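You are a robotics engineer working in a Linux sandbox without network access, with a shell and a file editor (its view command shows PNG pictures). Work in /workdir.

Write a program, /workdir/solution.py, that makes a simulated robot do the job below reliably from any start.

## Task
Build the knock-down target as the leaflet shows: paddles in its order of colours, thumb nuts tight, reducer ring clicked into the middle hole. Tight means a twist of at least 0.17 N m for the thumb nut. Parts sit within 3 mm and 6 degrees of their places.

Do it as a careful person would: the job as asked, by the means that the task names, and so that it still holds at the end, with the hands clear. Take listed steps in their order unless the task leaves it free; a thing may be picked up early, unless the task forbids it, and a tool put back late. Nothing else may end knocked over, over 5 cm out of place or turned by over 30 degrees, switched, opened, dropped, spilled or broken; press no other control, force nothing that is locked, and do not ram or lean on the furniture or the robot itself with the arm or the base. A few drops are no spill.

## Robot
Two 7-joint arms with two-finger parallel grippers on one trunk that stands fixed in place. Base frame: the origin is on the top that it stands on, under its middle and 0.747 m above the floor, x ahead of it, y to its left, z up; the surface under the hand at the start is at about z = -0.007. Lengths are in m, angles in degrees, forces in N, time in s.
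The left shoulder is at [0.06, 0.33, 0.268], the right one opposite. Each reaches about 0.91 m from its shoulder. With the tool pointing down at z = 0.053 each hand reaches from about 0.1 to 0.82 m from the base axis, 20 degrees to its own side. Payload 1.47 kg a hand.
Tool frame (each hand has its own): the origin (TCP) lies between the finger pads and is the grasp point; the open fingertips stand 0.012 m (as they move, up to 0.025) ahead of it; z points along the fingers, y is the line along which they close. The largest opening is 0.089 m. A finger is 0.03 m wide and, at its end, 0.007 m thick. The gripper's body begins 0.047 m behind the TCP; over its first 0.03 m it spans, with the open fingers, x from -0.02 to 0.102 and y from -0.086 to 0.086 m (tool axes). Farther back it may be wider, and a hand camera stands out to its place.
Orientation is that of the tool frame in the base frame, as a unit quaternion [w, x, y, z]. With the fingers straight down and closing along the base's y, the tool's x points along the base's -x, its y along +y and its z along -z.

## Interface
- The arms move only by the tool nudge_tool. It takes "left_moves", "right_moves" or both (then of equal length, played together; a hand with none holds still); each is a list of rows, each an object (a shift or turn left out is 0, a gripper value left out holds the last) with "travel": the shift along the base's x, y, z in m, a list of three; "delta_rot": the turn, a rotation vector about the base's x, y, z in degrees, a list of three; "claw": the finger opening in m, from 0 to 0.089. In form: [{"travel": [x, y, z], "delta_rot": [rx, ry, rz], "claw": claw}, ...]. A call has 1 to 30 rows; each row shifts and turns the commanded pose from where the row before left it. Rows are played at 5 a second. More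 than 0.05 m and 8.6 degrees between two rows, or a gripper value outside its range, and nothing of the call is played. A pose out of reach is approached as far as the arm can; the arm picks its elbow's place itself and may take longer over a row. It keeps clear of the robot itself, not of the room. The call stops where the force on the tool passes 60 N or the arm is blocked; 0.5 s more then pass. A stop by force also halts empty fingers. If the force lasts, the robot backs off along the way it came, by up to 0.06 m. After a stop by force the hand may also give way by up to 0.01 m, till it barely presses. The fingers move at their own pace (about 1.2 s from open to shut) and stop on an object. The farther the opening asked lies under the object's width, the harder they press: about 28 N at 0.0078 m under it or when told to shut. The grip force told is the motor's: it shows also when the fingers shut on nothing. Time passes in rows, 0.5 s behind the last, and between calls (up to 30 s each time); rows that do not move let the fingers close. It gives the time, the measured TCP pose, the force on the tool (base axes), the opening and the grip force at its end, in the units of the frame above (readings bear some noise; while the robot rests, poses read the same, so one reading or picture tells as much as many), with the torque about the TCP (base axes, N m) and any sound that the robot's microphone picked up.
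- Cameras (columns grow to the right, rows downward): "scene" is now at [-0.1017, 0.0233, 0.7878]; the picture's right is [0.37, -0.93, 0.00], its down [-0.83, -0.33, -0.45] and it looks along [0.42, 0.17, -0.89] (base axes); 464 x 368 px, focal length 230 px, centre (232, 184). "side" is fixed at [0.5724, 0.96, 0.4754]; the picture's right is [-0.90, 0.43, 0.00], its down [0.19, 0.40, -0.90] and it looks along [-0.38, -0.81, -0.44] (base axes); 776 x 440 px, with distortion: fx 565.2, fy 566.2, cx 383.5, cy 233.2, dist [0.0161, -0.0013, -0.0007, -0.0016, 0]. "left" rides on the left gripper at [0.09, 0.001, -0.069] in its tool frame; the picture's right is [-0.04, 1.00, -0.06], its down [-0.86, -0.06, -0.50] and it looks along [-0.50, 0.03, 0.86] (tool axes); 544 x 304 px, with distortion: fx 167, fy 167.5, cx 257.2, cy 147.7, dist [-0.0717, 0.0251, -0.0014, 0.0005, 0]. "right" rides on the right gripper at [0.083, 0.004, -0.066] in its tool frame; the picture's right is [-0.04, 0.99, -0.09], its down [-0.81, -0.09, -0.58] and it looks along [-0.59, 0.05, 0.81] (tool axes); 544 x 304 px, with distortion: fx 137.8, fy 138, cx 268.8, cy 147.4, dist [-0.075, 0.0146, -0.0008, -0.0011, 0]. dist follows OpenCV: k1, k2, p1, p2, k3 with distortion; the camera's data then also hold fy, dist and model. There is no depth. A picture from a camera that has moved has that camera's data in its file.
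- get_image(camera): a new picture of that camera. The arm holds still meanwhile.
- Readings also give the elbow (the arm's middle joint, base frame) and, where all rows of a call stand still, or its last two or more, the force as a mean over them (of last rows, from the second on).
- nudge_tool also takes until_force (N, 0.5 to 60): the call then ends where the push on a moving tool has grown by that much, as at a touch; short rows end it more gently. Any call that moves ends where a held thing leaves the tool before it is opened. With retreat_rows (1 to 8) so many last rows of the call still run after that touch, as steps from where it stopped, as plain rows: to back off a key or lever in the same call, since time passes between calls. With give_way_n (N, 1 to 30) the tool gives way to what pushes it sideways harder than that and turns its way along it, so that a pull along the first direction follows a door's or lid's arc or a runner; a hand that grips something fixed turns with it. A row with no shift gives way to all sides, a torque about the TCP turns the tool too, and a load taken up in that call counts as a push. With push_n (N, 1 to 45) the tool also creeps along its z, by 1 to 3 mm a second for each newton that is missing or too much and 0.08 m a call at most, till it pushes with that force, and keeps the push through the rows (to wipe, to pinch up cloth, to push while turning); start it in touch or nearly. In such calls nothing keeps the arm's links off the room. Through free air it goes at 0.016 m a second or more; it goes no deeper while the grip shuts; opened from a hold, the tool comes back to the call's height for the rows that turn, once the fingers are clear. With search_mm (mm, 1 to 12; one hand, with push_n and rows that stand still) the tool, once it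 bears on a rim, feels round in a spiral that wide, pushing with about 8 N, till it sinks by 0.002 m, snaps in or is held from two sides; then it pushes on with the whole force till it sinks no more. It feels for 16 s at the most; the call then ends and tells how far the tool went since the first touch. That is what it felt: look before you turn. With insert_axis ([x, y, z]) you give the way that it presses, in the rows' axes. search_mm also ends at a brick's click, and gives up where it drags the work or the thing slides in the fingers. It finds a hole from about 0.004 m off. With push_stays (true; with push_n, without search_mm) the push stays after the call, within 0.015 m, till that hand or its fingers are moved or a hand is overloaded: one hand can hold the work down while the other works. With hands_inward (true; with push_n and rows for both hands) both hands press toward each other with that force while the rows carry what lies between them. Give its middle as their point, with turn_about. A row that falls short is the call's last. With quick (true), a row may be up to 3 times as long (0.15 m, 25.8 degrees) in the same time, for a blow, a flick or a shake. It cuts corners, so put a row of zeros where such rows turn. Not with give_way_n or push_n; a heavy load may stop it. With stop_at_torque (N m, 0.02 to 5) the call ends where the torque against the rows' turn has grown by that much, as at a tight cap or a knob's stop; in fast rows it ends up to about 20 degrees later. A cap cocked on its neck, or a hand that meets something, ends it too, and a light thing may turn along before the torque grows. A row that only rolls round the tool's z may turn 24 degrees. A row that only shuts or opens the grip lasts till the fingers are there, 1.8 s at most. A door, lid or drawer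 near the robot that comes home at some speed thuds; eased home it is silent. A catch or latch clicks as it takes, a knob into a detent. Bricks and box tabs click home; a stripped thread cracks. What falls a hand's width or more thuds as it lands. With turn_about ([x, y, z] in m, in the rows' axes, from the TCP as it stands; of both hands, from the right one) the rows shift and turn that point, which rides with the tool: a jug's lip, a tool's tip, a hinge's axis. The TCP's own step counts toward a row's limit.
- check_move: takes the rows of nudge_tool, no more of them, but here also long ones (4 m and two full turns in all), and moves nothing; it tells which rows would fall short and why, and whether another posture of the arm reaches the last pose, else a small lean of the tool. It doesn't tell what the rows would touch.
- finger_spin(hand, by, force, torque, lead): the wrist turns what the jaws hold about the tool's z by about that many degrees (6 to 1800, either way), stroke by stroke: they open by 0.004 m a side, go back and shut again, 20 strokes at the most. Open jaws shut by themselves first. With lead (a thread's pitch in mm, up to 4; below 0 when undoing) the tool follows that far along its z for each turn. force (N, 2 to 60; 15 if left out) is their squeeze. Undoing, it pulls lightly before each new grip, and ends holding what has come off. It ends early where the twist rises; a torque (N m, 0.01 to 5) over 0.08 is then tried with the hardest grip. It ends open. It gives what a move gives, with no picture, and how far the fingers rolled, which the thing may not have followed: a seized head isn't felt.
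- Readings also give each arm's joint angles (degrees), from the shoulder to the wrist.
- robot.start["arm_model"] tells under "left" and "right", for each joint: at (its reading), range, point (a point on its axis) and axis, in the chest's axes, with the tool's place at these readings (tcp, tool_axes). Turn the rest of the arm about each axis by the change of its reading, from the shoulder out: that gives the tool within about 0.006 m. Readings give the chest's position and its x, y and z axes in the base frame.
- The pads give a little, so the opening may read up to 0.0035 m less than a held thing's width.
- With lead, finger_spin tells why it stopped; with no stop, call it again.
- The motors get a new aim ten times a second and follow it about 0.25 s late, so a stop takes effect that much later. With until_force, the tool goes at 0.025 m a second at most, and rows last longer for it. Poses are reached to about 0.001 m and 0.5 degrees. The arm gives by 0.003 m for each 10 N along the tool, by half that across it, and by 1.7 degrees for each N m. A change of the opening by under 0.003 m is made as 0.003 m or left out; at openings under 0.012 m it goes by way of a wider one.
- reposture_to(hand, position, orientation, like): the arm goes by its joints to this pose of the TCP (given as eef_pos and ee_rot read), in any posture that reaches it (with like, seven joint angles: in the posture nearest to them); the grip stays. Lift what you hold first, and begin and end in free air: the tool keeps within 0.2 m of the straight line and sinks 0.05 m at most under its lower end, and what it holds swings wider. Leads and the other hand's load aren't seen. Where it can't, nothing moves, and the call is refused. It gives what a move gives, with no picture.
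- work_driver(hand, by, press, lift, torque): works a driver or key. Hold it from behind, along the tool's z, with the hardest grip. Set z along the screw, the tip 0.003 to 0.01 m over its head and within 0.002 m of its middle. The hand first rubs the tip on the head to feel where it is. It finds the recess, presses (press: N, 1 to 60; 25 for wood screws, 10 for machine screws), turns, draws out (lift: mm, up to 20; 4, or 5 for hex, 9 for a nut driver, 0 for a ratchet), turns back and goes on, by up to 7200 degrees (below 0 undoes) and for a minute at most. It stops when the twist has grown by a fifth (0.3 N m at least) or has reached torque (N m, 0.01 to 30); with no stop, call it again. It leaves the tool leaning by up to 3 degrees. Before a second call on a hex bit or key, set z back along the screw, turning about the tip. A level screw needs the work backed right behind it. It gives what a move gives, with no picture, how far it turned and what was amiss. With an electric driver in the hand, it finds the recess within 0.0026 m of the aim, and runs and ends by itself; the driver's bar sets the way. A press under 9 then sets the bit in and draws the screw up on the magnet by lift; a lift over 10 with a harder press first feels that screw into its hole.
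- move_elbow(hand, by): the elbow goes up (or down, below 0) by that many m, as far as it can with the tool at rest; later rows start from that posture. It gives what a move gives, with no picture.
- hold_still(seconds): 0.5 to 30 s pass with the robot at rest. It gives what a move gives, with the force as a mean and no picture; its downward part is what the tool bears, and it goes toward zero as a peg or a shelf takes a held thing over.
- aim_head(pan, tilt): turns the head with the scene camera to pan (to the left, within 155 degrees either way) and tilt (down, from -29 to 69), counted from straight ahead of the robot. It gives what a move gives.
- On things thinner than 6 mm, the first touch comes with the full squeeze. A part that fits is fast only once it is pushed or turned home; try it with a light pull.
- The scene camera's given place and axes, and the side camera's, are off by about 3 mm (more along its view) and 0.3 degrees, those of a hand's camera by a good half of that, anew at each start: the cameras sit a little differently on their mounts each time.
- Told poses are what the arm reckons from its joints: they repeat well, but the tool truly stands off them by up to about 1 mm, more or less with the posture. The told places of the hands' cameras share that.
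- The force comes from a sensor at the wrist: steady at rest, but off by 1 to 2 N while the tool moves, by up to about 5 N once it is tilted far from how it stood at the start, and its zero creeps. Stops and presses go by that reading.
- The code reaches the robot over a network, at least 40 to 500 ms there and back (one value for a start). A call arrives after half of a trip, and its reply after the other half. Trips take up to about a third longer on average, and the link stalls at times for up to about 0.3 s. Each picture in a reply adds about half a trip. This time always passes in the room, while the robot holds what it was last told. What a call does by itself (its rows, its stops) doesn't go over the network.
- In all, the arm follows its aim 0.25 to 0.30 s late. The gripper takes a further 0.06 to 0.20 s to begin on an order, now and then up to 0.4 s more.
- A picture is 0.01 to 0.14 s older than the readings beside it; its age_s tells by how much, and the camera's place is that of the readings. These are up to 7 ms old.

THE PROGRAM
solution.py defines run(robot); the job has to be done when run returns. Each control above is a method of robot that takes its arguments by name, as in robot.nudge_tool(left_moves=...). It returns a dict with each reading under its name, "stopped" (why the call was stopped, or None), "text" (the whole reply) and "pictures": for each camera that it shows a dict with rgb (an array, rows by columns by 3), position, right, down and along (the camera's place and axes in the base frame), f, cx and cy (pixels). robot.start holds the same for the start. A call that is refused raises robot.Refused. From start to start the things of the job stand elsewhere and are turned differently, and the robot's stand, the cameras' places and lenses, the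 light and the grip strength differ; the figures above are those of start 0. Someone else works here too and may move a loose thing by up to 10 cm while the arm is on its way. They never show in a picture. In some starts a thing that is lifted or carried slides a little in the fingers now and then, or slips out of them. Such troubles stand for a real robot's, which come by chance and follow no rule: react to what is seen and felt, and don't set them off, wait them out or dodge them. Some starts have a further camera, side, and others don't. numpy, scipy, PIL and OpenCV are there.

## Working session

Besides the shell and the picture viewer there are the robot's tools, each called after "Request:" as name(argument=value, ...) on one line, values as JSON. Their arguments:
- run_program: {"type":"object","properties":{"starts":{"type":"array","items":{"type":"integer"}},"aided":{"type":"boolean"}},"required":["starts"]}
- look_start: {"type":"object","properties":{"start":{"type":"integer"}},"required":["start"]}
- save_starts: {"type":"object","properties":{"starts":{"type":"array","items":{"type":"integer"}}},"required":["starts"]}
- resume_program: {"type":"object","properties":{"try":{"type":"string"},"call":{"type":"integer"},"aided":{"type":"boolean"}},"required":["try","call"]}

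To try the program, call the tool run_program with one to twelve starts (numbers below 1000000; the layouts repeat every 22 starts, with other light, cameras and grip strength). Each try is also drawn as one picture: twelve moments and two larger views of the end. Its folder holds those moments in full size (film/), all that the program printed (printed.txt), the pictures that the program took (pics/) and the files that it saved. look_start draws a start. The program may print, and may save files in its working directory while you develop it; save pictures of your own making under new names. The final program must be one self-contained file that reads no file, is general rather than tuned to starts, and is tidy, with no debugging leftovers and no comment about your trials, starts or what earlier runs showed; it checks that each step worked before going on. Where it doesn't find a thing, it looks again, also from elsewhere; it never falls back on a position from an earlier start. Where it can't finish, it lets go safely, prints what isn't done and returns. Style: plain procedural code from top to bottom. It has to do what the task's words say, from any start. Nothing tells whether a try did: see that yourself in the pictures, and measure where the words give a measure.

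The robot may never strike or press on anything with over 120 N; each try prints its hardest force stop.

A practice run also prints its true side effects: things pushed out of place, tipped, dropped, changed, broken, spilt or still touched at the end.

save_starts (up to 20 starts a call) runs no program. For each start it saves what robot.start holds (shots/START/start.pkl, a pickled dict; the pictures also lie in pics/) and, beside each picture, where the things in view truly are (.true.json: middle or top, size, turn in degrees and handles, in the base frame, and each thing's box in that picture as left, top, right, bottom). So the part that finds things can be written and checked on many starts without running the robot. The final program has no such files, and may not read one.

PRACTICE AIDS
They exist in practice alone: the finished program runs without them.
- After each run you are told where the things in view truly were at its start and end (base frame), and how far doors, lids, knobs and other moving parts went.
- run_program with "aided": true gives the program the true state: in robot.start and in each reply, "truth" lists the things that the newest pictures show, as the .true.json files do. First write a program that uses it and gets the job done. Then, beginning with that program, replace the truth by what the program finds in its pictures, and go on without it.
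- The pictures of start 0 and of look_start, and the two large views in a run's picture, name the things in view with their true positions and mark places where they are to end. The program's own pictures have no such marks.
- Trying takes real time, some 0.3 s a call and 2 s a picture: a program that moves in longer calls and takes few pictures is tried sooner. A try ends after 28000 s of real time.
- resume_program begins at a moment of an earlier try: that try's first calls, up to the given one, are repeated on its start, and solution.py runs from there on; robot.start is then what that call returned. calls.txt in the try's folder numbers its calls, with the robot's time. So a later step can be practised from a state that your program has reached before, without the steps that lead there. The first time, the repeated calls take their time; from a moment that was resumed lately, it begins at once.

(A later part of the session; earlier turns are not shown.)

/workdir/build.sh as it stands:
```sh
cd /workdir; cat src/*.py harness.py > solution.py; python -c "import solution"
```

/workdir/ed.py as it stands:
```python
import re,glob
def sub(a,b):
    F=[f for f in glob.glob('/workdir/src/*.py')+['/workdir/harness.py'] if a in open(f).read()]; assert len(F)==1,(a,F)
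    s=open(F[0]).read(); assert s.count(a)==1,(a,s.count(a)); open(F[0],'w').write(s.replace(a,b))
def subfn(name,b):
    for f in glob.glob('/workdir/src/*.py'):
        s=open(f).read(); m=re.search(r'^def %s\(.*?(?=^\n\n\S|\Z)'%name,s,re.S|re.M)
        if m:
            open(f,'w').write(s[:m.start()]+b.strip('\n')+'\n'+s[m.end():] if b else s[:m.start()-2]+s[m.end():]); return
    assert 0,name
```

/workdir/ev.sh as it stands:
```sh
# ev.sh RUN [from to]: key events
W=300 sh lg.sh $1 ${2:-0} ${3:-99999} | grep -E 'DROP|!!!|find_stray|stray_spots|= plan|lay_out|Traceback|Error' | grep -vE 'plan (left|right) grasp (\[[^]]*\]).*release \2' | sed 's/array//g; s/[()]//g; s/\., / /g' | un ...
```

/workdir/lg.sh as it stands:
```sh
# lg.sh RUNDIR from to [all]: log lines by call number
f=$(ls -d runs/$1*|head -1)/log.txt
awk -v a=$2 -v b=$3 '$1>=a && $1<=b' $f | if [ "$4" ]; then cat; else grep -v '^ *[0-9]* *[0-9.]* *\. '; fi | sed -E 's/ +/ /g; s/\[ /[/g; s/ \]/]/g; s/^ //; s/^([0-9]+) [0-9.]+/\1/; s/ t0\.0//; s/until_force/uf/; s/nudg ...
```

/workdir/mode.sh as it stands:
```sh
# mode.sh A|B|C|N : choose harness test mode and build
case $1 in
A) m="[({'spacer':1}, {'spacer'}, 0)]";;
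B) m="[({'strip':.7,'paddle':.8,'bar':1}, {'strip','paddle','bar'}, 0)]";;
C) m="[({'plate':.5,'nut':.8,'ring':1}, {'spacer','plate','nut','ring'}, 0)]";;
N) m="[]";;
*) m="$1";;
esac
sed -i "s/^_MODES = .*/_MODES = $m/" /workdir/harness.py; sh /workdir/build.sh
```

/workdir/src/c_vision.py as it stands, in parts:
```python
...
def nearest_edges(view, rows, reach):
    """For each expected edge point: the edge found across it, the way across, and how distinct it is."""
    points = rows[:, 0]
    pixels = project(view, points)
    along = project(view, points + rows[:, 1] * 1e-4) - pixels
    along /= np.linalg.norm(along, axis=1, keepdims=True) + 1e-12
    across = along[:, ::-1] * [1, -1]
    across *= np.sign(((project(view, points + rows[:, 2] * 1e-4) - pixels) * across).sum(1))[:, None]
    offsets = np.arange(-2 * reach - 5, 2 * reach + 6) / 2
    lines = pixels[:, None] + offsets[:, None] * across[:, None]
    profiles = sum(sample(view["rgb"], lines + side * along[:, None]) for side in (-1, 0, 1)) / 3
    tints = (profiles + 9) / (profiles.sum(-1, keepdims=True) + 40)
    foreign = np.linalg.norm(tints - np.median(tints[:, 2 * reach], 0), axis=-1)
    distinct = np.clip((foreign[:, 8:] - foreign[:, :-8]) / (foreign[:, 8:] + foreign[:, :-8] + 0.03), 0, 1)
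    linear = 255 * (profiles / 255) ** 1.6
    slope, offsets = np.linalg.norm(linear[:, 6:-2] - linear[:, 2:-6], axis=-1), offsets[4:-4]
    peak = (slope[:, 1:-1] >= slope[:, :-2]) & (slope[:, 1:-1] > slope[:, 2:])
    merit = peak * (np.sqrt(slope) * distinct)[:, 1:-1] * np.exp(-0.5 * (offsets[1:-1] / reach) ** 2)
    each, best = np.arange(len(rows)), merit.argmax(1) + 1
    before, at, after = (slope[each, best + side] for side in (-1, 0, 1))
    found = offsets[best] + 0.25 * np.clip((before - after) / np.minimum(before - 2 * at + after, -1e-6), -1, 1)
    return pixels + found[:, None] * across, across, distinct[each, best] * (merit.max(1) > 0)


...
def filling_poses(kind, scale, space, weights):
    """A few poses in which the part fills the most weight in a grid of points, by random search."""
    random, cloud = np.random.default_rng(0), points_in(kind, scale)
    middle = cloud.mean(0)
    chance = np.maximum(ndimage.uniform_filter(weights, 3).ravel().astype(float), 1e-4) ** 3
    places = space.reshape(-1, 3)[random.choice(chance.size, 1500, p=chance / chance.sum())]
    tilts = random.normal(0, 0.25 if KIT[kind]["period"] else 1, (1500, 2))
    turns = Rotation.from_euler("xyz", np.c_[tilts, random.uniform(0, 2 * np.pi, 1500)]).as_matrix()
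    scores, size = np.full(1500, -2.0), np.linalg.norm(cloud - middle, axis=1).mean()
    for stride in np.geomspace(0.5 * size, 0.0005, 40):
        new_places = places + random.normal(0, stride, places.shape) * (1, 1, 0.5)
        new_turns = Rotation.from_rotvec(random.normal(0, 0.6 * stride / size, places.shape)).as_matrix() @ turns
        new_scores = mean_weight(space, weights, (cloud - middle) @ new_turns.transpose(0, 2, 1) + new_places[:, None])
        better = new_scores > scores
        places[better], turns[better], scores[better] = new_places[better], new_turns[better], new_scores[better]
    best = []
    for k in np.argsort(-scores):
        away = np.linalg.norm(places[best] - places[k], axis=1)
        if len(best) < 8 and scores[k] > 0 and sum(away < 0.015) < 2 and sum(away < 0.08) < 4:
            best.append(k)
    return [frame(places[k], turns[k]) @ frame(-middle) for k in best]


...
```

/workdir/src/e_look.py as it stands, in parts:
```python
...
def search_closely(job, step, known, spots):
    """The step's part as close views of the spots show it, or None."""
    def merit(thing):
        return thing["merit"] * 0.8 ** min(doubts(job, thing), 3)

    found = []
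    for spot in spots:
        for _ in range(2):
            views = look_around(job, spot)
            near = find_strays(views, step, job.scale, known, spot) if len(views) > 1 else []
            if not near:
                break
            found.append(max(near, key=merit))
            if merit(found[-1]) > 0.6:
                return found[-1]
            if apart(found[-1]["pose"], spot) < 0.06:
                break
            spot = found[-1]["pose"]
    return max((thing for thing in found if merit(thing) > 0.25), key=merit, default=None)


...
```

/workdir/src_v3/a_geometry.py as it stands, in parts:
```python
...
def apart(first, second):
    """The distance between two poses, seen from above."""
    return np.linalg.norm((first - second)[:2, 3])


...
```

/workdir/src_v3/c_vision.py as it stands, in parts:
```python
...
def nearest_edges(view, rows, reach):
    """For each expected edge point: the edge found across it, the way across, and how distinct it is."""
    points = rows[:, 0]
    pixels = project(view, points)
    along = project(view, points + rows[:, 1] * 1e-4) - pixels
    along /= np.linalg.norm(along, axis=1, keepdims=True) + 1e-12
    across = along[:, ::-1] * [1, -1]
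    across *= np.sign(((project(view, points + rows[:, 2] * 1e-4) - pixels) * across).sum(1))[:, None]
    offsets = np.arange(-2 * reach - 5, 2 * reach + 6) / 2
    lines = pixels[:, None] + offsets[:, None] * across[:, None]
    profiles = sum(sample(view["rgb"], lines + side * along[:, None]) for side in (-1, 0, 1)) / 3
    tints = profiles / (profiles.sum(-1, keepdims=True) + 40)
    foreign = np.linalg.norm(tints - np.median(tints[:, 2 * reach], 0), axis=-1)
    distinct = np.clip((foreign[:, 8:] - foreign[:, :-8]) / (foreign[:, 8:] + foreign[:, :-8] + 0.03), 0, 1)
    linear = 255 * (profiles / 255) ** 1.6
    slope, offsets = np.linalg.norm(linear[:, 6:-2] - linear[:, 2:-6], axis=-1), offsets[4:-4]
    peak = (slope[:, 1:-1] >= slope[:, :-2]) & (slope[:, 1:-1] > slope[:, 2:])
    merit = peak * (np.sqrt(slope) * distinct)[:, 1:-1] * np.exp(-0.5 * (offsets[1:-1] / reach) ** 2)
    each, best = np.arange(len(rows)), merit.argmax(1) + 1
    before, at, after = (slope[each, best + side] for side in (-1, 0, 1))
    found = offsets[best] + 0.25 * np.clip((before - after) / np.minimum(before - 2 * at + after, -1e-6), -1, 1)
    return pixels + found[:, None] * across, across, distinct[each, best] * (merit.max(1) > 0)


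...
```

```bash
cd /workdir && python3 - <<'E'
from ed import *
sub('tints = (profiles + 9) / (profiles.sum(-1, keepdims=True) + 40)','tints = profiles / (profiles.sum(-1, keepdims=True) + 40)')
sub('len(best) < 8 and scores[k] > 0 and sum(away < 0.015) < 2 and sum(away < 0.08) < 4','len(best) < 10 and scores[k] > 0 and sum(away < 0.015) < 2 and sum(away < 0.1) < 6')
sub('''    return max((thing for thing in found if merit(thing) > 0.25), key=merit, default=None)
''','''    return max((thing for thing in found if merit(thing) > 0.25), default=None,
               key=lambda thing: merit(thing) - apart(thing["pose"], spots[0]))
''')
E
python3 lint.py; sh mode.sh N; cat mock.py | head -40; timeout 550 python3 mock.py 2>&1 | tail -5
```

```text
unused set()
long [403, 599, 956, 1060] 1634
import dev,sys,time,types,numpy as np,pickle
from dev import *
v=lv('019_start7',17); J=v['job']; v2=lv('019_start7',20); J=v2['job']
class R:
    class Refused(Exception): pass
    def __init__(s):
        s.T={h:tool_at((.3,.2,.3),0) for h in SIDES}; s.g={h:.08 for h in SIDES}; s.start=s.r(); s.n=0; s.tq=0
    tq=0
    def r(s,**k):
        d={'stopped':None,'text':'every row is in reach\nheard: snap'}
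        for h in SIDES: d.update({h+'_eef_pos':s.T[h][:3,3],h+'_ee_rot':np.roll(Rotation.from_matrix(s.T[h][:3,:3]).as_quat(),1),h+'_finger_gap':s.g[h],h+'_ft_torque':[0,0,s.tq],h+'_elbow':[0,0,.5]})
        return d|k
    def nudge_tool(s,**k):
        h='left' if 'left_moves' in k else 'right'; assert 1<=len(k[h+'_moves'])<=30
        for row in k[h+'_moves']:
            assert np.linalg.norm(row.get('travel',0))<=.05 and np.linalg.norm(row.get('delta_rot',0))<=24
            s.T[h]=frame(s.T[h][:3,3]+row.get('travel',0),turn(row.get('delta_rot',(0,0,0)))@s.T[h][:3,:3])
            if 'claw' in row: s.g[h]=max(row['claw'],width_of(job,job.steps[0]['kind'])); s.tq=.3*(row['claw']==0)
        return s.r(stopped='x' if 'stop_at_torque' in k and np.random.rand()<.2 else None)
    def check_move(s,**k): assert len(list(k.values())[0])<=30; return s.r()
    def hold_still(s,**k): return s.r()
    def reposture_to(s,hand,position,orientation,like): s.T[hand]=frame(position,Rotation.from_quat(np.roll(orientation,-1)).as_matrix()); return s.r()
r=R()
job = types.SimpleNamespace(robot=r, readings=dict(r.start), sounds="", level=dict.fromkeys(SIDES, 0.0), aim=dict(r.T), mount={}, hand=None, held=None, back=J.back, scale=J.scale, loose=J.loose, clutter=None, misses=[], lost=None, attempt=0, steps=leaflet_steps(), done=[])
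job.clutter=clutter_distances([lv('019_start7',k) for k in range(12,17)],TOP,assembly(job)+job.loose,job.scale)
for s,h in zip(job.steps[1:6],'yellow orange red orange yellow'.split()): s['hue']=h
dev.look=lambda *a:v; dev.track_back=lambda *a:True; dev.find_again=lambda j,v,t:t['pose']; dev.seen_seated=lambda j,h,s,a,b:a<.5; dev.measure_again=lambda j,*a:(1,j.back)
t0=dev.touch; dev.touch=lambda *a:t0(*a)*0
w=dev.way_round
def wr(j,h,g):
    t=time.time(); x=w(j,h,g); print('  way',h,(j.aim[h][:2,3]*1e3).round(),[(p[:2]*1e3).round() for p in x],(g[:2,3]*1e3).round(),'%.1f'%(time.time()-t)); return x
dev.way_round=wr
print(job.back[:2,3])
while job.steps:
    if len(job.done)==9: sp=[t for t in job.loose if t['kind']=='spacer'][0]; sp['pose']=flat(.2,-.05,.008,30)@frame((0,0,0),turn((0,90,0))); sp['astray']=True
    t=time.time(); persist(job,do_step,job.steps[0]); job.done.append(job.steps.pop(0)); print(job.done[-1]['kind'],'%.1f'%(time.time()-t))
nut 0.4
  way left [426. 296.] [array([416., 143.])] [375. 137.] 0.0
nut 0.4
  way left [ 410. -112.] [array([427.,  97.]), array([407., 243.])] [338. 233.] 0.0
ring 0.3
```

Request:
run_program(starts=[44,49,56,57,58,59,60,61], aided=true)

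```text
start 44: the program ran to its end; ended at 2478 s after 1537 calls; force stops 0; side effects: none; picture: runs/024_start44/film.png
truly, at the start (base frame, m): target back middle [0.304, 0.203, 0.021], turned -91.0 degrees; buffer strip middle [0.464, 0.172, -0.001], turned -95.0 degrees; yellow paddle middle [0.35, -0.071, -0.002], turned -92.0 degrees; orange paddle middle [0.228, -0.131, -0.002], turned 106.0 degrees; red paddle middle [0.237, -0.05, -0.002], turned 106.0 degrees; orange paddle middle [0.122, 0.063, -0.002], turned -54.0 degrees; yellow paddle middle [0.344, 0.004, -0.002], turned -104.0 degrees; keeper bar middle [0.481, -0.101, -0.002], turned -76.0 degrees; spacer middle [0.181, 0.293, 0.01], turned -158.0 degrees; spacer middle [0.183, 0.239, 0.01], turned 149.0 degrees; spacer middle [0.181, 0.101, 0.01], turned 175.0 degrees; spacer middle [0.113, 0.124, 0.01], turned -178.0 degrees; face plate middle [0.313, 0.426, 0.003], turned 3.0 degrees; thumb nut middle [0.4, 0.291, 0.001], turned 153.0 degrees; thumb nut middle [0.404, 0.213, 0.001], turned -141.0 degrees; thumb nut middle [0.403, 0.116, 0.001], turned 154.0 degrees
truly, at the end (base frame, m): target back middle [0.301, 0.199, 0.021], turned -92.0 degrees; buffer strip middle [0.328, 0.198, 0.006], turned -91.0 degrees; yellow paddle middle [0.299, 0.122, 0.017], turned -91.0 degrees; orange paddle middle [0.3, 0.16, 0.017], turned -91.0 degrees; red paddle middle [0.301, 0.199, 0.017], turned -91.0 degrees; orange paddle middle [0.302, 0.238, 0.017], turned -91.0 degrees; yellow paddle middle [0.303, 0.277, 0.017], turned -91.0 degrees; keeper bar middle [0.263, 0.2, 0.028], turned -91.0 degrees; spacer middle [0.349, 0.093, 0.018], turned -57.0 degrees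; spacer middle [0.253, 0.304, 0.018], turned 94.0 degrees; spacer middle [0.355, 0.302, 0.018], turned -167.0 degrees; face plate middle [0.301, 0.198, 0.046], turned -91.0 degrees; thumb nut middle [0.355, 0.302, 0.045], turned 50.0 degrees; thumb nut middle [0.253, 0.305, 0.045], turned -179.0 degrees; thumb nut middle [0.35, 0.093, 0.045], turned 83.0 degrees; thumb nut middle [0.247, 0.096, 0.045], turned 138.0 degrees
Trying again: the right arm stopped: it reaches no farther.
Trying again: the right arm stopped: it reaches no farther.
Trying again: the right arm stopped: it reaches no farther.
Trying again: the right arm stopped: it reaches no farther.
Trying again: the right arm stopped: it reaches no farther.
Trying again: the right arm stopped: it reaches no farther.
Trying again: the right arm stopped: it reaches no farther.
Trying again: the right arm stopped: it reaches no farther.
Trying again: the right arm stopped: it reaches no farther.
The target is built.
/workdir/runs/024_start44 {} calls 1537 clock 2477.8 real 2223 cpu 56

start 49: the program ran to its end; ended at 1036 s after 606 calls; force stops 0; side effects: none; picture: runs/024_start49/film.png
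truly, at the start (base frame, m): target back middle [0.296, 0.241, 0.024], turned -76.0 degrees; buffer strip middle [0.478, 0.175, 0.001], turned -78.0 degrees; yellow paddle middle [0.245, -0.061, 0.0], turned -83.0 degrees; orange paddle middle [0.257, -0.16, 0.0], turned 144.0 degrees; red paddle middle [0.136, 0.083, 0.0], turned -47.0 degrees; orange paddle middle [0.396, 0.065, 0.0], turned 114.0 degrees; yellow paddle middle [0.28, 0.044, 0.0], turned -94.0 degrees; keeper bar middle [0.533, -0.044, 0.001], turned -72.0 degrees; spacer middle [0.146, 0.166, 0.013], turned -156.0 degrees; spacer middle [0.174, 0.291, 0.013], turned -152.0 degrees; spacer middle [0.145, 0.253, 0.013], turned -171.0 degrees; spacer middle [0.167, 0.142, 0.013], turned -135.0 degrees; face plate middle [0.323, 0.451, 0.006], turned 9.0 degrees; thumb nut middle [0.406, 0.324, 0.003], turned 170.0 degrees; thumb nut middle [0.414, -0.094, 0.003], turned 175.0 degrees; thumb nut middle [0.41, 0.207, 0.003], turned -157.0 degrees
truly, at the end (base frame, m): target back middle [0.296, 0.241, 0.024], turned -76.0 degrees; buffer strip middle [0.322, 0.247, 0.009], turned -76.0 degrees; yellow paddle middle [0.245, -0.061, 0.0], turned -83.0 degrees; orange paddle middle [0.257, -0.16, 0.0], turned 144.0 degrees; red paddle middle [0.136, 0.083, 0.0], turned -47.0 degrees; orange paddle middle [0.455, 0.093, 0.0], turned 142.0 degrees; yellow paddle middle [0.277, 0.317, 0.02], turned -76.0 degrees; keeper bar middle [0.533, -0.044, 0.001], turned -72.0 degrees; spacer middle [0.146, 0.166, 0.013], turned -156.0 degrees; spacer middle [0.174, 0.291, 0.013], turned -152.0 degrees; spacer middle [0.145, 0.253, 0.013], turned -171.0 degrees; spacer middle [0.167, 0.142, 0.013], turned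 -135.0 degrees; face plate middle [0.323, 0.451, 0.006], turned 9.0 degrees; thumb nut middle [0.406, 0.324, 0.003], turned 170.0 degrees; thumb nut middle [0.414, -0.094, 0.003], turned 175.0 degrees; thumb nut middle [0.41, 0.207, 0.003], turned -157.0 degrees
Trying again: the strip slipped out of the fingers.
Trying again: the right arm stopped: it reaches no farther.
Trying again: the right arm stopped: it reaches no farther.
Trying again: the right arm stopped: it reaches no farther.
Trying again: the right arm stopped: it reaches no farther.
Trying again: the right arm stopped: it reaches no farther.
Trying again: the right arm stopped: it reaches no farther.
Trying again: the right arm stopped: it reaches no farther.
Trying again: the paddle slipped out of the fingers.
Trying again: the right arm stopped: it reaches no farther.
Giving up: the right arm stopped: it reaches no farther. Not done: paddle, paddle, paddle, paddle, bar, spacer, spacer, spacer, spacer, plate, nut, nut, nut, nut, ring.
/workdir/runs/024_start49 {} calls 606 clock 1035.4 real 740 cpu 113

start 56: the program ran to its end; ended at 1835 s after 2023 calls; force stops 0; side effects: none; picture: runs/024_start56/film.png
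truly, at the start (base frame, m): target back middle [0.274, 0.224, 0.019], turned -88.0 degrees; buffer strip middle [0.458, 0.222, -0.003], turned -89.0 degrees; yellow paddle middle [0.146, 0.048, -0.004], turned -68.0 degrees; orange paddle middle [0.37, 0.045, -0.004], turned -80.0 degrees; red paddle middle [0.342, -0.027, -0.004], turned -111.0 degrees; orange paddle middle [0.231, -0.022, -0.004], turned -67.0 degrees; yellow paddle middle [0.177, -0.133, -0.004], turned -78.0 degrees; keeper bar middle [0.46, -0.049, -0.004], turned -99.0 degrees; spacer middle [0.173, 0.298, 0.008], turned -154.0 degrees; spacer middle [0.17, 0.243, 0.008], turned -178.0 degrees; spacer middle [0.151, 0.141, 0.008], turned 154.0 degrees; spacer middle [0.089, 0.137, 0.008], turned -146.0 degrees; face plate middle [0.322, 0.471, 0.002], turned 6.0 degrees; thumb nut middle [0.377, 0.31, -0.001], turned -139.0 degrees; thumb nut middle [0.371, 0.232, -0.001], turned -123.0 degrees; thumb nut middle [0.391, 0.154, -0.001], turned -179.0 degrees
truly, at the end (base frame, m): target back middle [0.274, 0.224, 0.019], turned -88.0 degrees; buffer strip middle [0.3, 0.225, 0.004], turned -88.0 degrees; yellow paddle middle [0.271, 0.3, 0.015], turned -88.0 degrees; orange paddle middle [0.272, 0.263, 0.015], turned -88.0 degrees; red paddle middle [0.274, 0.225, 0.015], turned -88.0 degrees; orange paddle middle [0.276, 0.186, 0.015], turned -88.0 degrees; yellow paddle middle [0.277, 0.148, 0.015], turned -88.0 degrees; keeper bar middle [0.236, 0.222, 0.025], turned -88.0 degrees; spacer middle [0.32, 0.328, 0.016], turned 151.0 degrees; spacer middle [0.228, 0.12, 0.016], turned -88.0 degrees; spacer middle [0.22, 0.325, 0.016], turned -95.0 degrees; spacer middle [0.329,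 0.124, 0.016], turned -172.0 degrees; face plate middle [0.275, 0.224, 0.043], turned -88.0 degrees; thumb nut middle [0.32, 0.328, 0.042], turned 43.0 degrees; thumb nut middle [0.22, 0.324, 0.042], turned 120.0 degrees; thumb nut middle [0.328, 0.124, 0.042], turned 0.0 degrees
Trying again: the strip slipped out of the fingers.
Trying again: the strip slipped out of the fingers.
Trying again: no hand gets above the nut.
Trying again: the left arm stopped: stopped in row 2 (left hand): the held thing left the tool; the commanded pose is now the measured one.
The target is built.
/workdir/runs/024_start56 {} calls 2023 clock 1835.3 real 1905 cpu 69

start 57: the program ran to its end; ended at 2010 s after 1149 calls; force stops 0; side effects: none; picture: runs/024_start57/film.png
truly, at the start (base frame, m): target back middle [0.3, 0.165, 0.029], turned -87.0 degrees; buffer strip middle [0.466, 0.205, 0.006], turned -89.0 degrees; yellow paddle middle [0.367, -0.01, 0.005], turned 93.0 degrees; orange paddle middle [0.229, -0.071, 0.005], turned 98.0 degrees; red paddle middle [0.354, -0.071, 0.005], turned -112.0 degrees; orange paddle middle [0.214, -0.008, 0.005], turned -114.0 degrees; yellow paddle middle [0.209, -0.155, 0.005], turned -101.0 degrees; keeper bar middle [0.472, -0.05, 0.005], turned -84.0 degrees; spacer middle [0.18, 0.302, 0.018], turned 180.0 degrees; spacer middle [0.188, 0.208, 0.018], turned 138.0 degrees; spacer middle [0.203, 0.127, 0.018], turned 175.0 degrees; spacer middle [0.157, 0.07, 0.018], turned -174.0 degrees; face plate middle [0.328, 0.406, 0.011], turned -5.0 degrees; thumb nut middle [0.391, 0.262, 0.008], turned -155.0 degrees; thumb nut middle [0.337, -0.155, 0.008], turned -163.0 degrees; thumb nut middle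 [0.408, 0.153, 0.008], turned 173.0 degrees
truly, at the end (base frame, m): target back middle [0.3, 0.164, 0.029], turned -87.0 degrees; buffer strip middle [0.329, 0.165, 0.014], turned -87.0 degrees; yellow paddle middle [0.296, 0.246, 0.025], turned -87.0 degrees; orange paddle middle [0.302, 0.123, 0.025], turned -87.0 degrees; red paddle middle [0.299, 0.164, 0.025], turned -87.0 degrees; orange paddle middle [0.297, 0.205, 0.025], turned -88.0 degrees; yellow paddle middle [0.304, 0.083, 0.025], turned -87.0 degrees; keeper bar middle [0.26, 0.162, 0.037], turned -87.0 degrees; spacer middle [0.36, 0.057, 0.026], turned -85.0 degrees; spacer middle [0.241, 0.272, 0.026], turned 97.0 degrees; spacer middle [0.252, 0.052, 0.026], turned 167.0 degrees; spacer middle [0.349, 0.277, 0.026], turned -138.0 degrees; face plate middle [0.301, 0.164, 0.056], turned -87.0 degrees; thumb nut middle [0.349, 0.277, 0.055], turned -160.0 degrees; thumb nut middle [0.359, 0.057, 0.054], turned -164.0 degrees; thumb nut middle [0.241, 0.271, 0.055], turned 141.0 degrees
Trying again: the fingers did not get hold of the strip.
Trying again: the strip is no longer where it was seen.
Trying again: the right arm stopped: it reaches no farther.
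Trying again: the right arm stopped: it reaches no farther.
The target is built.
/workdir/runs/024_start57 {} calls 1149 clock 2010.2 real 1931 cpu 79

start 58: the program ran to its end; ended at 1512 s after 992 calls; force stops 0; side effects: none; picture: runs/024_start58/film.png
truly, at the start (base frame, m): target back middle [0.359, 0.082, 0.018], turned -98.0 degrees; buffer strip middle [0.53, 0.114, -0.004], turned -105.0 degrees; yellow paddle middle [0.241, -0.096, -0.005], turned -108.0 degrees; orange paddle middle [0.328, -0.162, -0.005], turned 60.0 degrees; red paddle middle [0.37, -0.114, -0.005], turned -111.0 degrees; orange paddle middle [0.139, -0.068, -0.005], turned -113.0 degrees; yellow paddle middle [0.121, -0.139, -0.005], turned 52.0 degrees; keeper bar middle [0.457, -0.16, -0.004], turned -96.0 degrees; spacer middle [0.165, 0.172, 0.008], turned -168.0 degrees; spacer middle [0.242, 0.096, 0.008], turned 164.0 degrees; spacer middle [0.252, 0.128, 0.008], turned 134.0 degrees; spacer middle [0.167, 0.069, 0.008], turned 162.0 degrees; face plate middle [0.451, 0.325, 0.001], turned -9.0 degrees; thumb nut middle [0.484, 0.205, -0.002], turned 151.0 degrees; thumb nut middle [0.374, 0.232, -0.002], turned 167.0 degrees; thumb nut middle [0.458, 0.046, -0.002], turned 169.0 degrees
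truly, at the end (base frame, m): target back middle [0.36, 0.082, 0.018], turned -98.0 degrees; buffer strip middle [0.387, 0.078, 0.004], turned -98.0 degrees; yellow paddle middle [0.37, 0.16, 0.015], turned -98.0 degrees; orange paddle middle [0.365, 0.121, 0.015], turned -98.0 degrees; red paddle middle [0.359, 0.083, 0.015], turned -98.0 degrees; orange paddle middle [0.354, 0.044, 0.015], turned -98.0 degrees; yellow paddle middle [0.348, 0.005, 0.015], turned -98.0 degrees; keeper bar middle [0.321, 0.087, 0.025], turned -98.0 degrees; spacer middle [0.396, -0.029, 0.015], turned 149.0 degrees; spacer middle [0.323, 0.194, 0.015], turned 172.0 degrees; spacer middle [0.425, 0.18, 0.015], turned 127.0 degrees; spacer middle [0.294, -0.015, 0.015], turned -151.0 degrees; face plate middle [0.36, 0.082, 0.043], turned -98.0 degrees; thumb nut middle [0.425, 0.179, 0.042], turned -93.0 degrees; thumb nut middle [0.323, 0.194, 0.042], turned -77.0 degrees; thumb nut middle [0.396, -0.029, 0.042], turned -51.0 degrees
Trying again: the left arm stopped: stopped in row 2 (left hand): the held thing left the tool; the commanded pose is now the measured one.
The target is built.
/workdir/runs/024_start58 {} calls 992 clock 1511.7 real 1702 cpu 42

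start 59: the program ran to its end; ended at 2004 s after 1145 calls; force stops 0; side effects: none; picture: runs/024_start59/film.png
truly, at the start (base frame, m): target back middle [0.337, 0.165, 0.026], turned -90.0 degrees; buffer strip middle [0.497, 0.134, 0.002], turned -89.0 degrees; yellow paddle middle [0.21, -0.043, 0.001], turned -82.0 degrees; orange paddle middle [0.408, -0.08, 0.001], turned -87.0 degrees; red paddle middle [0.247, -0.161, 0.001], turned -83.0 degrees; orange paddle middle [0.405, -0.133, 0.001], turned 94.0 degrees; yellow paddle middle [0.257, -0.089, 0.001], turned 93.0 degrees; keeper bar middle [0.48, -0.157, 0.002], turned -98.0 degrees; spacer middle [0.172, 0.236, 0.015], turned -148.0 degrees; spacer middle [0.209, 0.199, 0.015], turned -132.0 degrees; spacer middle [0.193, 0.15, 0.015], turned 177.0 degrees; spacer middle [0.231, 0.027, 0.015], turned 176.0 degrees; face plate middle [0.353, 0.403, 0.007], turned -3.0 degrees; thumb nut middle [0.446, 0.253, 0.004], turned -165.0 degrees; thumb nut middle [0.451, 0.177, 0.004], turned -175.0 degrees; thumb nut middle [0.455, 0.052, 0.004], turned -166.0 degrees
truly, at the end (base frame, m): target back middle [0.337, 0.163, 0.026], turned -89.0 degrees; buffer strip middle [0.365, 0.163, 0.01], turned -89.0 degrees; yellow paddle middle [0.335, 0.246, 0.022], turned -90.0 degrees; orange paddle middle [0.335, 0.204, 0.022], turned -90.0 degrees; red paddle middle [0.336, 0.163, 0.022], turned -89.0 degrees; orange paddle middle [0.337, 0.122, 0.022], turned -89.0 degrees; yellow paddle middle [0.338, 0.08, 0.022], turned -89.0 degrees; keeper bar middle [0.295, 0.163, 0.034], turned -89.0 degrees; spacer middle [0.394, 0.052, 0.023], turned 167.0 degrees; spacer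 middle [0.28, 0.275, 0.023], turned 174.0 degrees; spacer middle [0.283, 0.05, 0.023], turned 165.0 degrees; spacer middle [0.391, 0.277, 0.023], turned -151.0 degrees; face plate middle [0.338, 0.162, 0.053], turned -89.0 degrees; thumb nut middle [0.39, 0.277, 0.052], turned 71.0 degrees; thumb nut middle [0.28, 0.275, 0.052], turned 78.0 degrees; thumb nut middle [0.283, 0.05, 0.052], turned 84.0 degrees
Trying again: the fingers did not get hold of the ring.
The target is built.
/workdir/runs/024_start59 {} calls 1145 clock 2003.5 real 2187 cpu 47

start 60: the program ran to its end; ended at 1810 s after 1011 calls; force stops 0; side effects: none; picture: runs/024_start60/film.png
truly, at the start (base frame, m): target back middle [0.358, 0.169, 0.025], turned -88.0 degrees; buffer strip middle [0.505, 0.128, 0.003], turned -92.0 degrees; yellow paddle middle [0.255, -0.095, 0.002], turned -55.0 degrees; orange paddle middle [0.394, -0.037, 0.002], turned -101.0 degrees; red paddle middle [0.278, 0.002, 0.002], turned -100.0 degrees; orange paddle middle [0.204, -0.191, 0.002], turned -77.0 degrees; yellow paddle middle [0.401, -0.087, 0.002], turned -93.0 degrees; keeper bar middle [0.487, -0.091, 0.002], turned -97.0 degrees; spacer middle [0.266, 0.226, 0.014], turned -157.0 degrees; spacer middle [0.199, 0.208, 0.014], turned -149.0 degrees; spacer middle [0.19, 0.143, 0.014], turned 167.0 degrees; spacer middle [0.227, 0.111, 0.014], turned 156.0 degrees; face plate middle [0.365, 0.371, 0.008], turned 6.0 degrees; thumb nut middle [0.447, 0.204, 0.005], turned 176.0 degrees; thumb nut middle [0.449, 0.15, 0.005], turned -179.0 degrees; thumb nut middle [0.445, -0.217, 0.005], turned 143.0 degrees
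truly, at the end (base frame, m): target back middle [0.359, 0.17, 0.025], turned -90.0 degrees; buffer strip middle [0.385, 0.171, 0.01], turned -90.0 degrees; yellow paddle middle [0.36, 0.094, 0.021], turned -90.0 degrees; orange paddle middle [0.359, 0.208, 0.021], turned -90.0 degrees; red paddle middle [0.358, 0.171, 0.021], turned -89.0 degrees; orange paddle middle [0.36, 0.132, 0.021], turned -90.0 degrees; yellow paddle middle [0.358, 0.247, 0.021], turned -89.0 degrees; keeper bar middle [0.321, 0.169, 0.032], turned -89.0 degrees; spacer middle [0.307, 0.273, 0.022], turned 152.0 degrees; spacer middle [0.411, 0.067, 0.022], turned -178.0 degrees; spacer middle [0.31, 0.066, 0.022], turned 152.0 degrees; spacer middle [0.409, 0.274, 0.022], turned 157.0 degrees; face plate middle [0.359, 0.17, 0.049], turned -90.0 degrees; thumb nut middle [0.409, 0.274, 0.049], turned 27.0 degrees; thumb nut middle [0.308, 0.273, 0.049], turned 60.0 degrees; thumb nut middle [0.411, 0.067, 0.049], turned 84.0 degrees
Trying again: the fingers did not get hold of the plate.
The target is built.
/workdir/runs/024_start60 {} calls 1011 clock 1809.7 real 1785 cpu 49

start 61: the program ran to its end; ended at 1861 s after 1385 calls; force stops 5, the hardest at 92 N; side effects: chrono leaflet was pushed out of place; picture: runs/024_start61/film.png
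truly, at the start (base frame, m): target back middle [0.322, 0.185, 0.026], turned -86.0 degrees; buffer strip middle [0.473, 0.174, 0.003], turned -89.0 degrees; yellow paddle middle [0.19, -0.117, 0.002], turned 68.0 degrees; orange paddle middle [0.372, -0.041, 0.002], turned 83.0 degrees; red paddle middle [0.365, 0.032, 0.002], turned 99.0 degrees; orange paddle middle [0.24, 0.025, 0.002], turned -76.0 degrees; yellow paddle middle [0.218, -0.065, 0.002], turned 87.0 degrees; keeper bar middle [0.449, -0.08, 0.003], turned -102.0 degrees; spacer middle [0.192, 0.326, 0.015], turned -171.0 degrees; spacer middle [0.171, 0.12, 0.015], turned -169.0 degrees; spacer middle [0.225, 0.134, 0.015], turned -174.0 degrees; spacer middle [0.158, 0.182, 0.015], turned 164.0 degrees; face plate middle [0.232, 0.456, 0.008], turned 1.0 degrees; thumb nut middle [0.43, 0.299, 0.005], turned -174.0 degrees; thumb nut middle [0.42, 0.227, 0.005], turned 169.0 degrees; thumb nut middle [0.433, 0.141, 0.005], turned -177.0 degrees
truly, at the end (base frame, m): target back middle [0.322, 0.186, 0.026], turned -86.0 degrees; buffer strip middle [0.35, 0.189, 0.011], turned -86.0 degrees; yellow paddle middle [0.328, 0.108, 0.022], turned -86.0 degrees; orange paddle middle [0.325, 0.147, 0.022], turned -86.0 degrees; red paddle middle [0.322, 0.186, 0.022], turned -86.0 degrees; orange paddle middle [0.319, 0.226, 0.022], turned -86.0 degrees; yellow paddle middle [0.317, 0.265, 0.022], turned -86.0 degrees; keeper bar middle [0.283, 0.183, 0.033], turned -86.0 degrees; spacer middle [0.382, 0.084, 0.023], turned -48.0 degrees; spacer middle [0.278, 0.076, 0.023], turned 179.0 degrees; spacer middle [0.367, 0.295, 0.023], turned -171.0 degrees; spacer middle [0.263, 0.288, 0.023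], turned 123.0 degrees; face plate middle [0.232, 0.456, 0.008], turned 1.0 degrees; thumb nut middle [0.43, 0.299, 0.005], turned -174.0 degrees; thumb nut middle [0.42, 0.227, 0.005], turned 169.0 degrees; thumb nut middle [0.433, 0.141, 0.005], turned -177.0 degrees
Trying again: no plate is to be seen.
Trying again: no plate is to be seen.
Trying again: no plate is to be seen.
Trying again: no plate is to be seen.
Trying again: no plate is to be seen.
Trying again: no plate is to be seen.
Trying again: no plate is to be seen.
Trying again: the plate is no longer where it was seen.
Trying again: the right arm stopped: stopped in row 21 (right hand): the force on the tool passed its limit at 73 N (the readings are from after the stop); the commanded pose is now the measured one.
Trying again: no hand can take the plate as it lies.
Trying again: the right arm stopped: stopped in row 24 (right hand): the force on the tool passed its limit at 80 N (the readings are from after the stop); the commanded pose is now the measured one.
Trying again: the right arm stopped: stopped in row 21 (right hand): the force on the tool passed its limit at 69 N (the readings are from after the stop); the commanded pose is now the measured one.
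Trying again: no loose plate is to be seen.
Trying again: no hand can take the plate as it lies.
Trying again: the right arm stopped: stopped in row 9 (right hand): the force on the tool passed its limit at 60 N (the readings are from after the stop); the commanded pose is now the measured one.
Trying again: no loose plate is to be seen.
Giving up: the right arm stopped: stopped in row 22 (right hand): the force on the tool passed its limit at 92 N (the readings are from after the stop); the commanded pose is now the measured one. Not done: plate, nut, nut, nut, nut, ring.
/workdir/runs/024_start61 {} calls 1385 clock 1861.2 real 1392 cpu 225
```

```bash
cd /workdir; for s in 44 49 57; do W=110 sh ev.sh 024_start$s | grep '!!!' | head -12; echo; done; n=$(grep -m1 'no farther' runs/024_start44/log.txt | awk '{print $1}'); W=250 sh lg.sh 024_start44 $((n-9)) $((n+1)) all | grep -v 'fit '
```

```text
687 !!! carry the right arm stopped: it reaches no farther
742 !!! carry the right arm stopped: it reaches no farther
798 !!! carry the right arm stopped: it reaches no farther
854 !!! carry the right arm stopped: it reaches no farther
909 !!! carry the right arm stopped: it reaches no farther
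964 !!! carry the right arm stopped: it reaches no farther
1020 !!! carry the right arm stopped: it reaches no farther
1076 !!! carry the right arm stopped: it reaches no farther
1131 !!! carry the right arm stopped: it reaches no farther

107 !!! pick the strip slipped out of the fingers
210 !!! carry the right arm stopped: it reaches no farther
259 !!! carry the right arm stopped: it reaches no farther
308 !!! carry the right arm stopped: it reaches no farther
357 !!! carry the right arm stopped: it reaches no farther
406 !!! carry the right arm stopped: it reaches no farther
455 !!! carry the right arm stopped: it reaches no farther
504 !!! carry the right arm stopped: it reaches no farther
506 !!! carry the paddle slipped out of the fingers
549 !!! carry the right arm stopped: it reaches no farther
598 !!! carry the right arm stopped: it reaches no farther

104 !!! pick the fingers did not get hold of the strip
164 !!! pick the strip is no longer where it was seen
709 !!! carry the right arm stopped: it reaches no farther
758 !!! carry the right arm stopped: it reaches no farther

678 . r 14 uf: 6 [402.8 214.4 49.] y-29.9 t0.1 F [0.3, 0.0, 0.3] M [0.01, 0.05, -0.02] g 0.0337 0.1 E3/43 
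679 . r 7 uf: 6 [403. 213.8 29.2] y-29.9 t0.1 F [0.4, 0.1, 0.1] M [-0.01, 0.07, -0.02] g 0.0337 0.0 E3/42 
680 . r 1 [403.1 213.9 29.4] y-29.9 t0.2 F [0.5, 0.1, 0.3] M [-0.02, 0.09, -0.02] g 0.0226 27.7 E3/42 
681 . r 5 [403.4 213.7 114.4] y-29.9 t0.1 F [0.3, 0.1, -0.2] M [-0.01, 0.06, -0.02] g 0.0226 26.9 E3/45 TRUE [404. 213.] y-142.0 t0 z[0.078, 0.093]
681 > carry right
686 = way_round [array([394., 53.]), array([206., 56.]), array([211., 308.])]
687 . r 30 [209.9 303.4 114.4] y-17.0 t0.3 F [0.4, 0.0, -0.3] M [0.0, 0.08, -0.03] g 0.0226 27.6 E1/45 TRUE [211. 303.] y-129.0 t0 z[0.078, 0.093] right hand out of reach, approached as far as the arm can: row 28 (row 28: the arm would meet the other
687 !!! carry the right arm stopped: it reaches no farther
687 > back_off
687 > set_down right
687 > carry right
```

```bash
cd /workdir && grep -h 'out of reach' runs/024_start*/log.txt | sed -E 's/ +/ /g; s/F \[.*hand out of reach, approached as far as the arm can//' | cut -c1-330 | awk '{k=$6" "int($7/10)$NF; if(!(k in s)) print; s[k]=1}' | head -20; W=200 sh lg.sh 024_start49 190 210 all | grep -E 'plan|way_round|carry' ;  W=200 sh lg.sh 024_start57 650 709 all | grep -E 'plan|way_round|carry'
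```

```text
 606 919.2 . move_ l 0 [356.3 305.3 79.8] y130.3 t0.3 : row 1
 687 1082.5 . nudge r 30 [209.9 303.4 114.4] y-17.0 t0.3 : row 28 (row 28: the arm would meet the other arm; short by 0.004 m and 0.0 degrees)
 210 367.0 . nudge r 22 [409.7 298.1 112.8] y134.8 t0.0 : row 15 (row 15: the arm is stretched; short by 0.012 m and 5.0 degrees)
 549 933.5 . nudge r 18 [411.3 297.4 111.8] y134.9 t0.0 : row 11 (row 11: the arm is stretched; short by 0.009 m and 3.0 degrees)
1682 1314.2 . nudge l 1 [221.4 323.7 76.5] y117.7 t0.3 : row 1 (row 1: joint 2, 4 at its end (1 is at the shoulder); short by 0.003 m and 0.0 degrees)
 709 1243.7 . nudge r 17 [393.4 306.5 114. ] y46.5 t0.1 : row 8 (row 8: the arm is stretched; short by 0.016 m and 5.0 degrees)
197 = plan right grasp [401.6 68.3 27.4] y23.2 release [277.1 277.2 46.9] y-166.6 t0.0 w12 checks 8
208 > carry right
209 = way_round [array([460., 97.]), array([409., 310.])]
210 !!! carry the right arm stopped: it reaches no farther
696 = plan right grasp [408.5 153.1 29.5] y90.0 release [241.7 271.4 77.4] y-12.2 t0.0 w25 checks 5
707 > carry right
708 = way_round [array([392., 322.]), array([240., 316.])]
709 !!! carry the right arm stopped: it reaches no farther
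```

```bash
cd /workdir; for s in 56 58 59 60; do W=150 sh ev.sh 024_start$s | grep '!!!' | head -12; echo; done; n=$(grep -m1 '!!!.*left the tool' runs/024_start58/log.txt | awk '{print $1}'); W=170 sh lg.sh 024_start58 $((n-8)) $((n+2)) all | grep -v 'fit '
```

```text
111 !!! pick the strip slipped out of the fingers
157 !!! pick the strip slipped out of the fingers
(1 x plan None) 1550 !!! hover no hand gets above the nut
1985 !!! touch the left arm stopped: @2 the held thing left the tool; the commanded pose is now the measured one

954 !!! touch the left arm stopped: @2 the held thing left the tool; the commanded pose is now the measured one

1059 !!! pick the fingers did not get hold of the ring

471 !!! pick the fingers did not get hold of the plate

946 . l 9 uf: 6 [386.6 78.8 91.1] y-23.1 t0.1 F [0.5, -0.5, 0.4] M [0.05, 0.06, 0.01] g 0.0155 0.1 E0/56 
947 . l 20 uf: 5 [387.4 78.3 83.2] y-23.1 t0.1 F [0.7, -0.5, 1.2] M [0.06, 0.11, 0.0] g 0.0155 0.0 E0/56 @11 TOUCH
947 = touch 1.2
948 . l 8 push_n: 28 [387.7 77.3 82.9] y-23.1 t0.1 F [-8.7, 6.6, 29.4] M [0.31, 0.38, 0.0] g 0.0165 1.9 E0/56 
949 . l 2 [386.2 78.9 129.5] y-22.6 t0.1 F [0.9, -0.7, 0.4] M [0.07, 0.11, 0.0] g 0.0155 0.2 E-0/56 
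950 . l 1 [386.3 78.8 129.5] y-22.6 t0.1 F [0.8, -0.6, 0.3] M [0.06, 0.1, 0.0] g 0.0155 0.0 E-0/56 
951 . l 8 uf: 6 [386.3 78.2 89.] y-23.1 t0.2 F [0.6, -0.5, 0.4] M [0.04, 0.09, 0.01] g 0.0155 0.0 E0/56 
952 . l 19 uf: 5 [387. 78.4 83.2] y-23.1 t0.1 F [0.6, -0.8, 1.1] M [0.03, 0.1, 0.0] g 0.0155 0.1 E0/56 @9 TOUCH
952 = touch 1.2
953 . l 8 push_n: 40 [386.9 76.5 81.7] y-23.1 t0.2 F [-13.4, 7.4, 38.1] M [0.29, 0.47, 0.03] g 0.0119 3.0 E0/56 heard: snap
954 . l 2 [386.3 79.7 118.5] y-22.8 t0.3 F [0.3, -0.5, -0.1] M [0.04, 0.04, 0.0] g 0.0168 1.1 E-0/56 @2 the held thing left the tool
954 !!! touch the left arm stopped: @2 the held thing left the tool; the commanded pose is now the measured one
954 > back_off
955 . l 1 [386.2 79.4 118.2] y-22.7 t0.3 F [0.5, -0.4, 0.2] M [0.04, 0.07, 0.01] g 0.0231 0.1 E0/56 
956 . l 2 [385.7 79.8 170.2] y-22.7 t0.3 F [0.9, -0.5, 0.1] M [0.05, 0.12, 0.0] g 0.0231 0.0 E-0/56 
956 > do_step ring (28, 0, 40.5)
956 > hover ring (28, 0, 40.5)
956 > ready left
```

```bash
cd /workdir && n=$(grep -m1 '!!!.*gets above' runs/024_start56/log.txt | awk '{print $1}'); W=150 sh lg.sh 024_start56 600 $((n+330)) | grep -vE 'fit |look|ready|park|find_parts' | tail -42
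```

```text
1499 > screw_down nut (-53, 108, 47)
1499 > hover nut (-53, 108, 47)
1550 = plan None checks 46
1550 !!! hover no hand gets above the nut
1550 > back_off
1551 > do_step nut (-53, 108, 47)
1551 > hover nut (-53, 108, 47)
1594 = plan left grasp [219.9 324.2 78.5] y-87.6 release [219.9 324.2 78.5] y-87.6 t0.0 w23 checks 30
1600 = seen_seated True
1604 = touch 4.1
1604 = inspect True
1604 > screw_down nut (-53, 108, 47)
1604 > hover nut (-53, 108, 47)
1641 = plan left grasp [219. 324.2 78.5] y-57.4 release [219. 324.2 78.5] y-57.4 t0.0 w23 checks 24
1718 = tighten 0.27 of 0.27
1724 = touch -1.1
1724 > do_step nut (-53, -108, 47)
1731 = plan left grasp [384.3 103.4 29.2] y45.0 release [228.5 119.4 73.7] y32.5 t0.0 w23 checks 6
1733 > pick left nut 
1742 > carry left
1743 = way_round [array([373., 83.]), array([230., 77.])]
1744 > insert left nut (-53, -108, 47)
1749 = insert True [-0. -0. 4.2] r[0.1 0.1 0.]
1749 > let_go left
1753 = seen_seated True
1753 > screw_down nut (-53, -108, 47)
1753 > hover nut (-53, -108, 47)
1759 = plan left grasp [228.6 119.3 78.5] y32.3 release [228.6 119.3 78.5] y32.3 t0.0 w23 checks 4
1823 = tighten 0.29 of 0.27
1829 = touch -0.8
1829 > do_step nut (53, -108, 47)
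1835 = plan left grasp [392. 154.4 29.2] y60.0 release [329.1 123.7 73.7] y62.3 t0.0 w23 checks 5
1837 > pick left nut 
1846 > carry left
1847 = way_round [array([371., 125.])]
1848 > insert left nut (53, -108, 47)
1855 = insert True [-0.8 0.7 3.8] r[0.1 0.4 -0.1]
1855 > let_go left
1859 = seen_seated True
1859 > screw_down nut (53, -108, 47)
1859 > hover nut (53, -108, 47)
1865 = plan left grasp [329.6 123.2 78.5] y47.4 release [329.6 123.2 78.5] y47.4 t0.0 w23 checks 4
```

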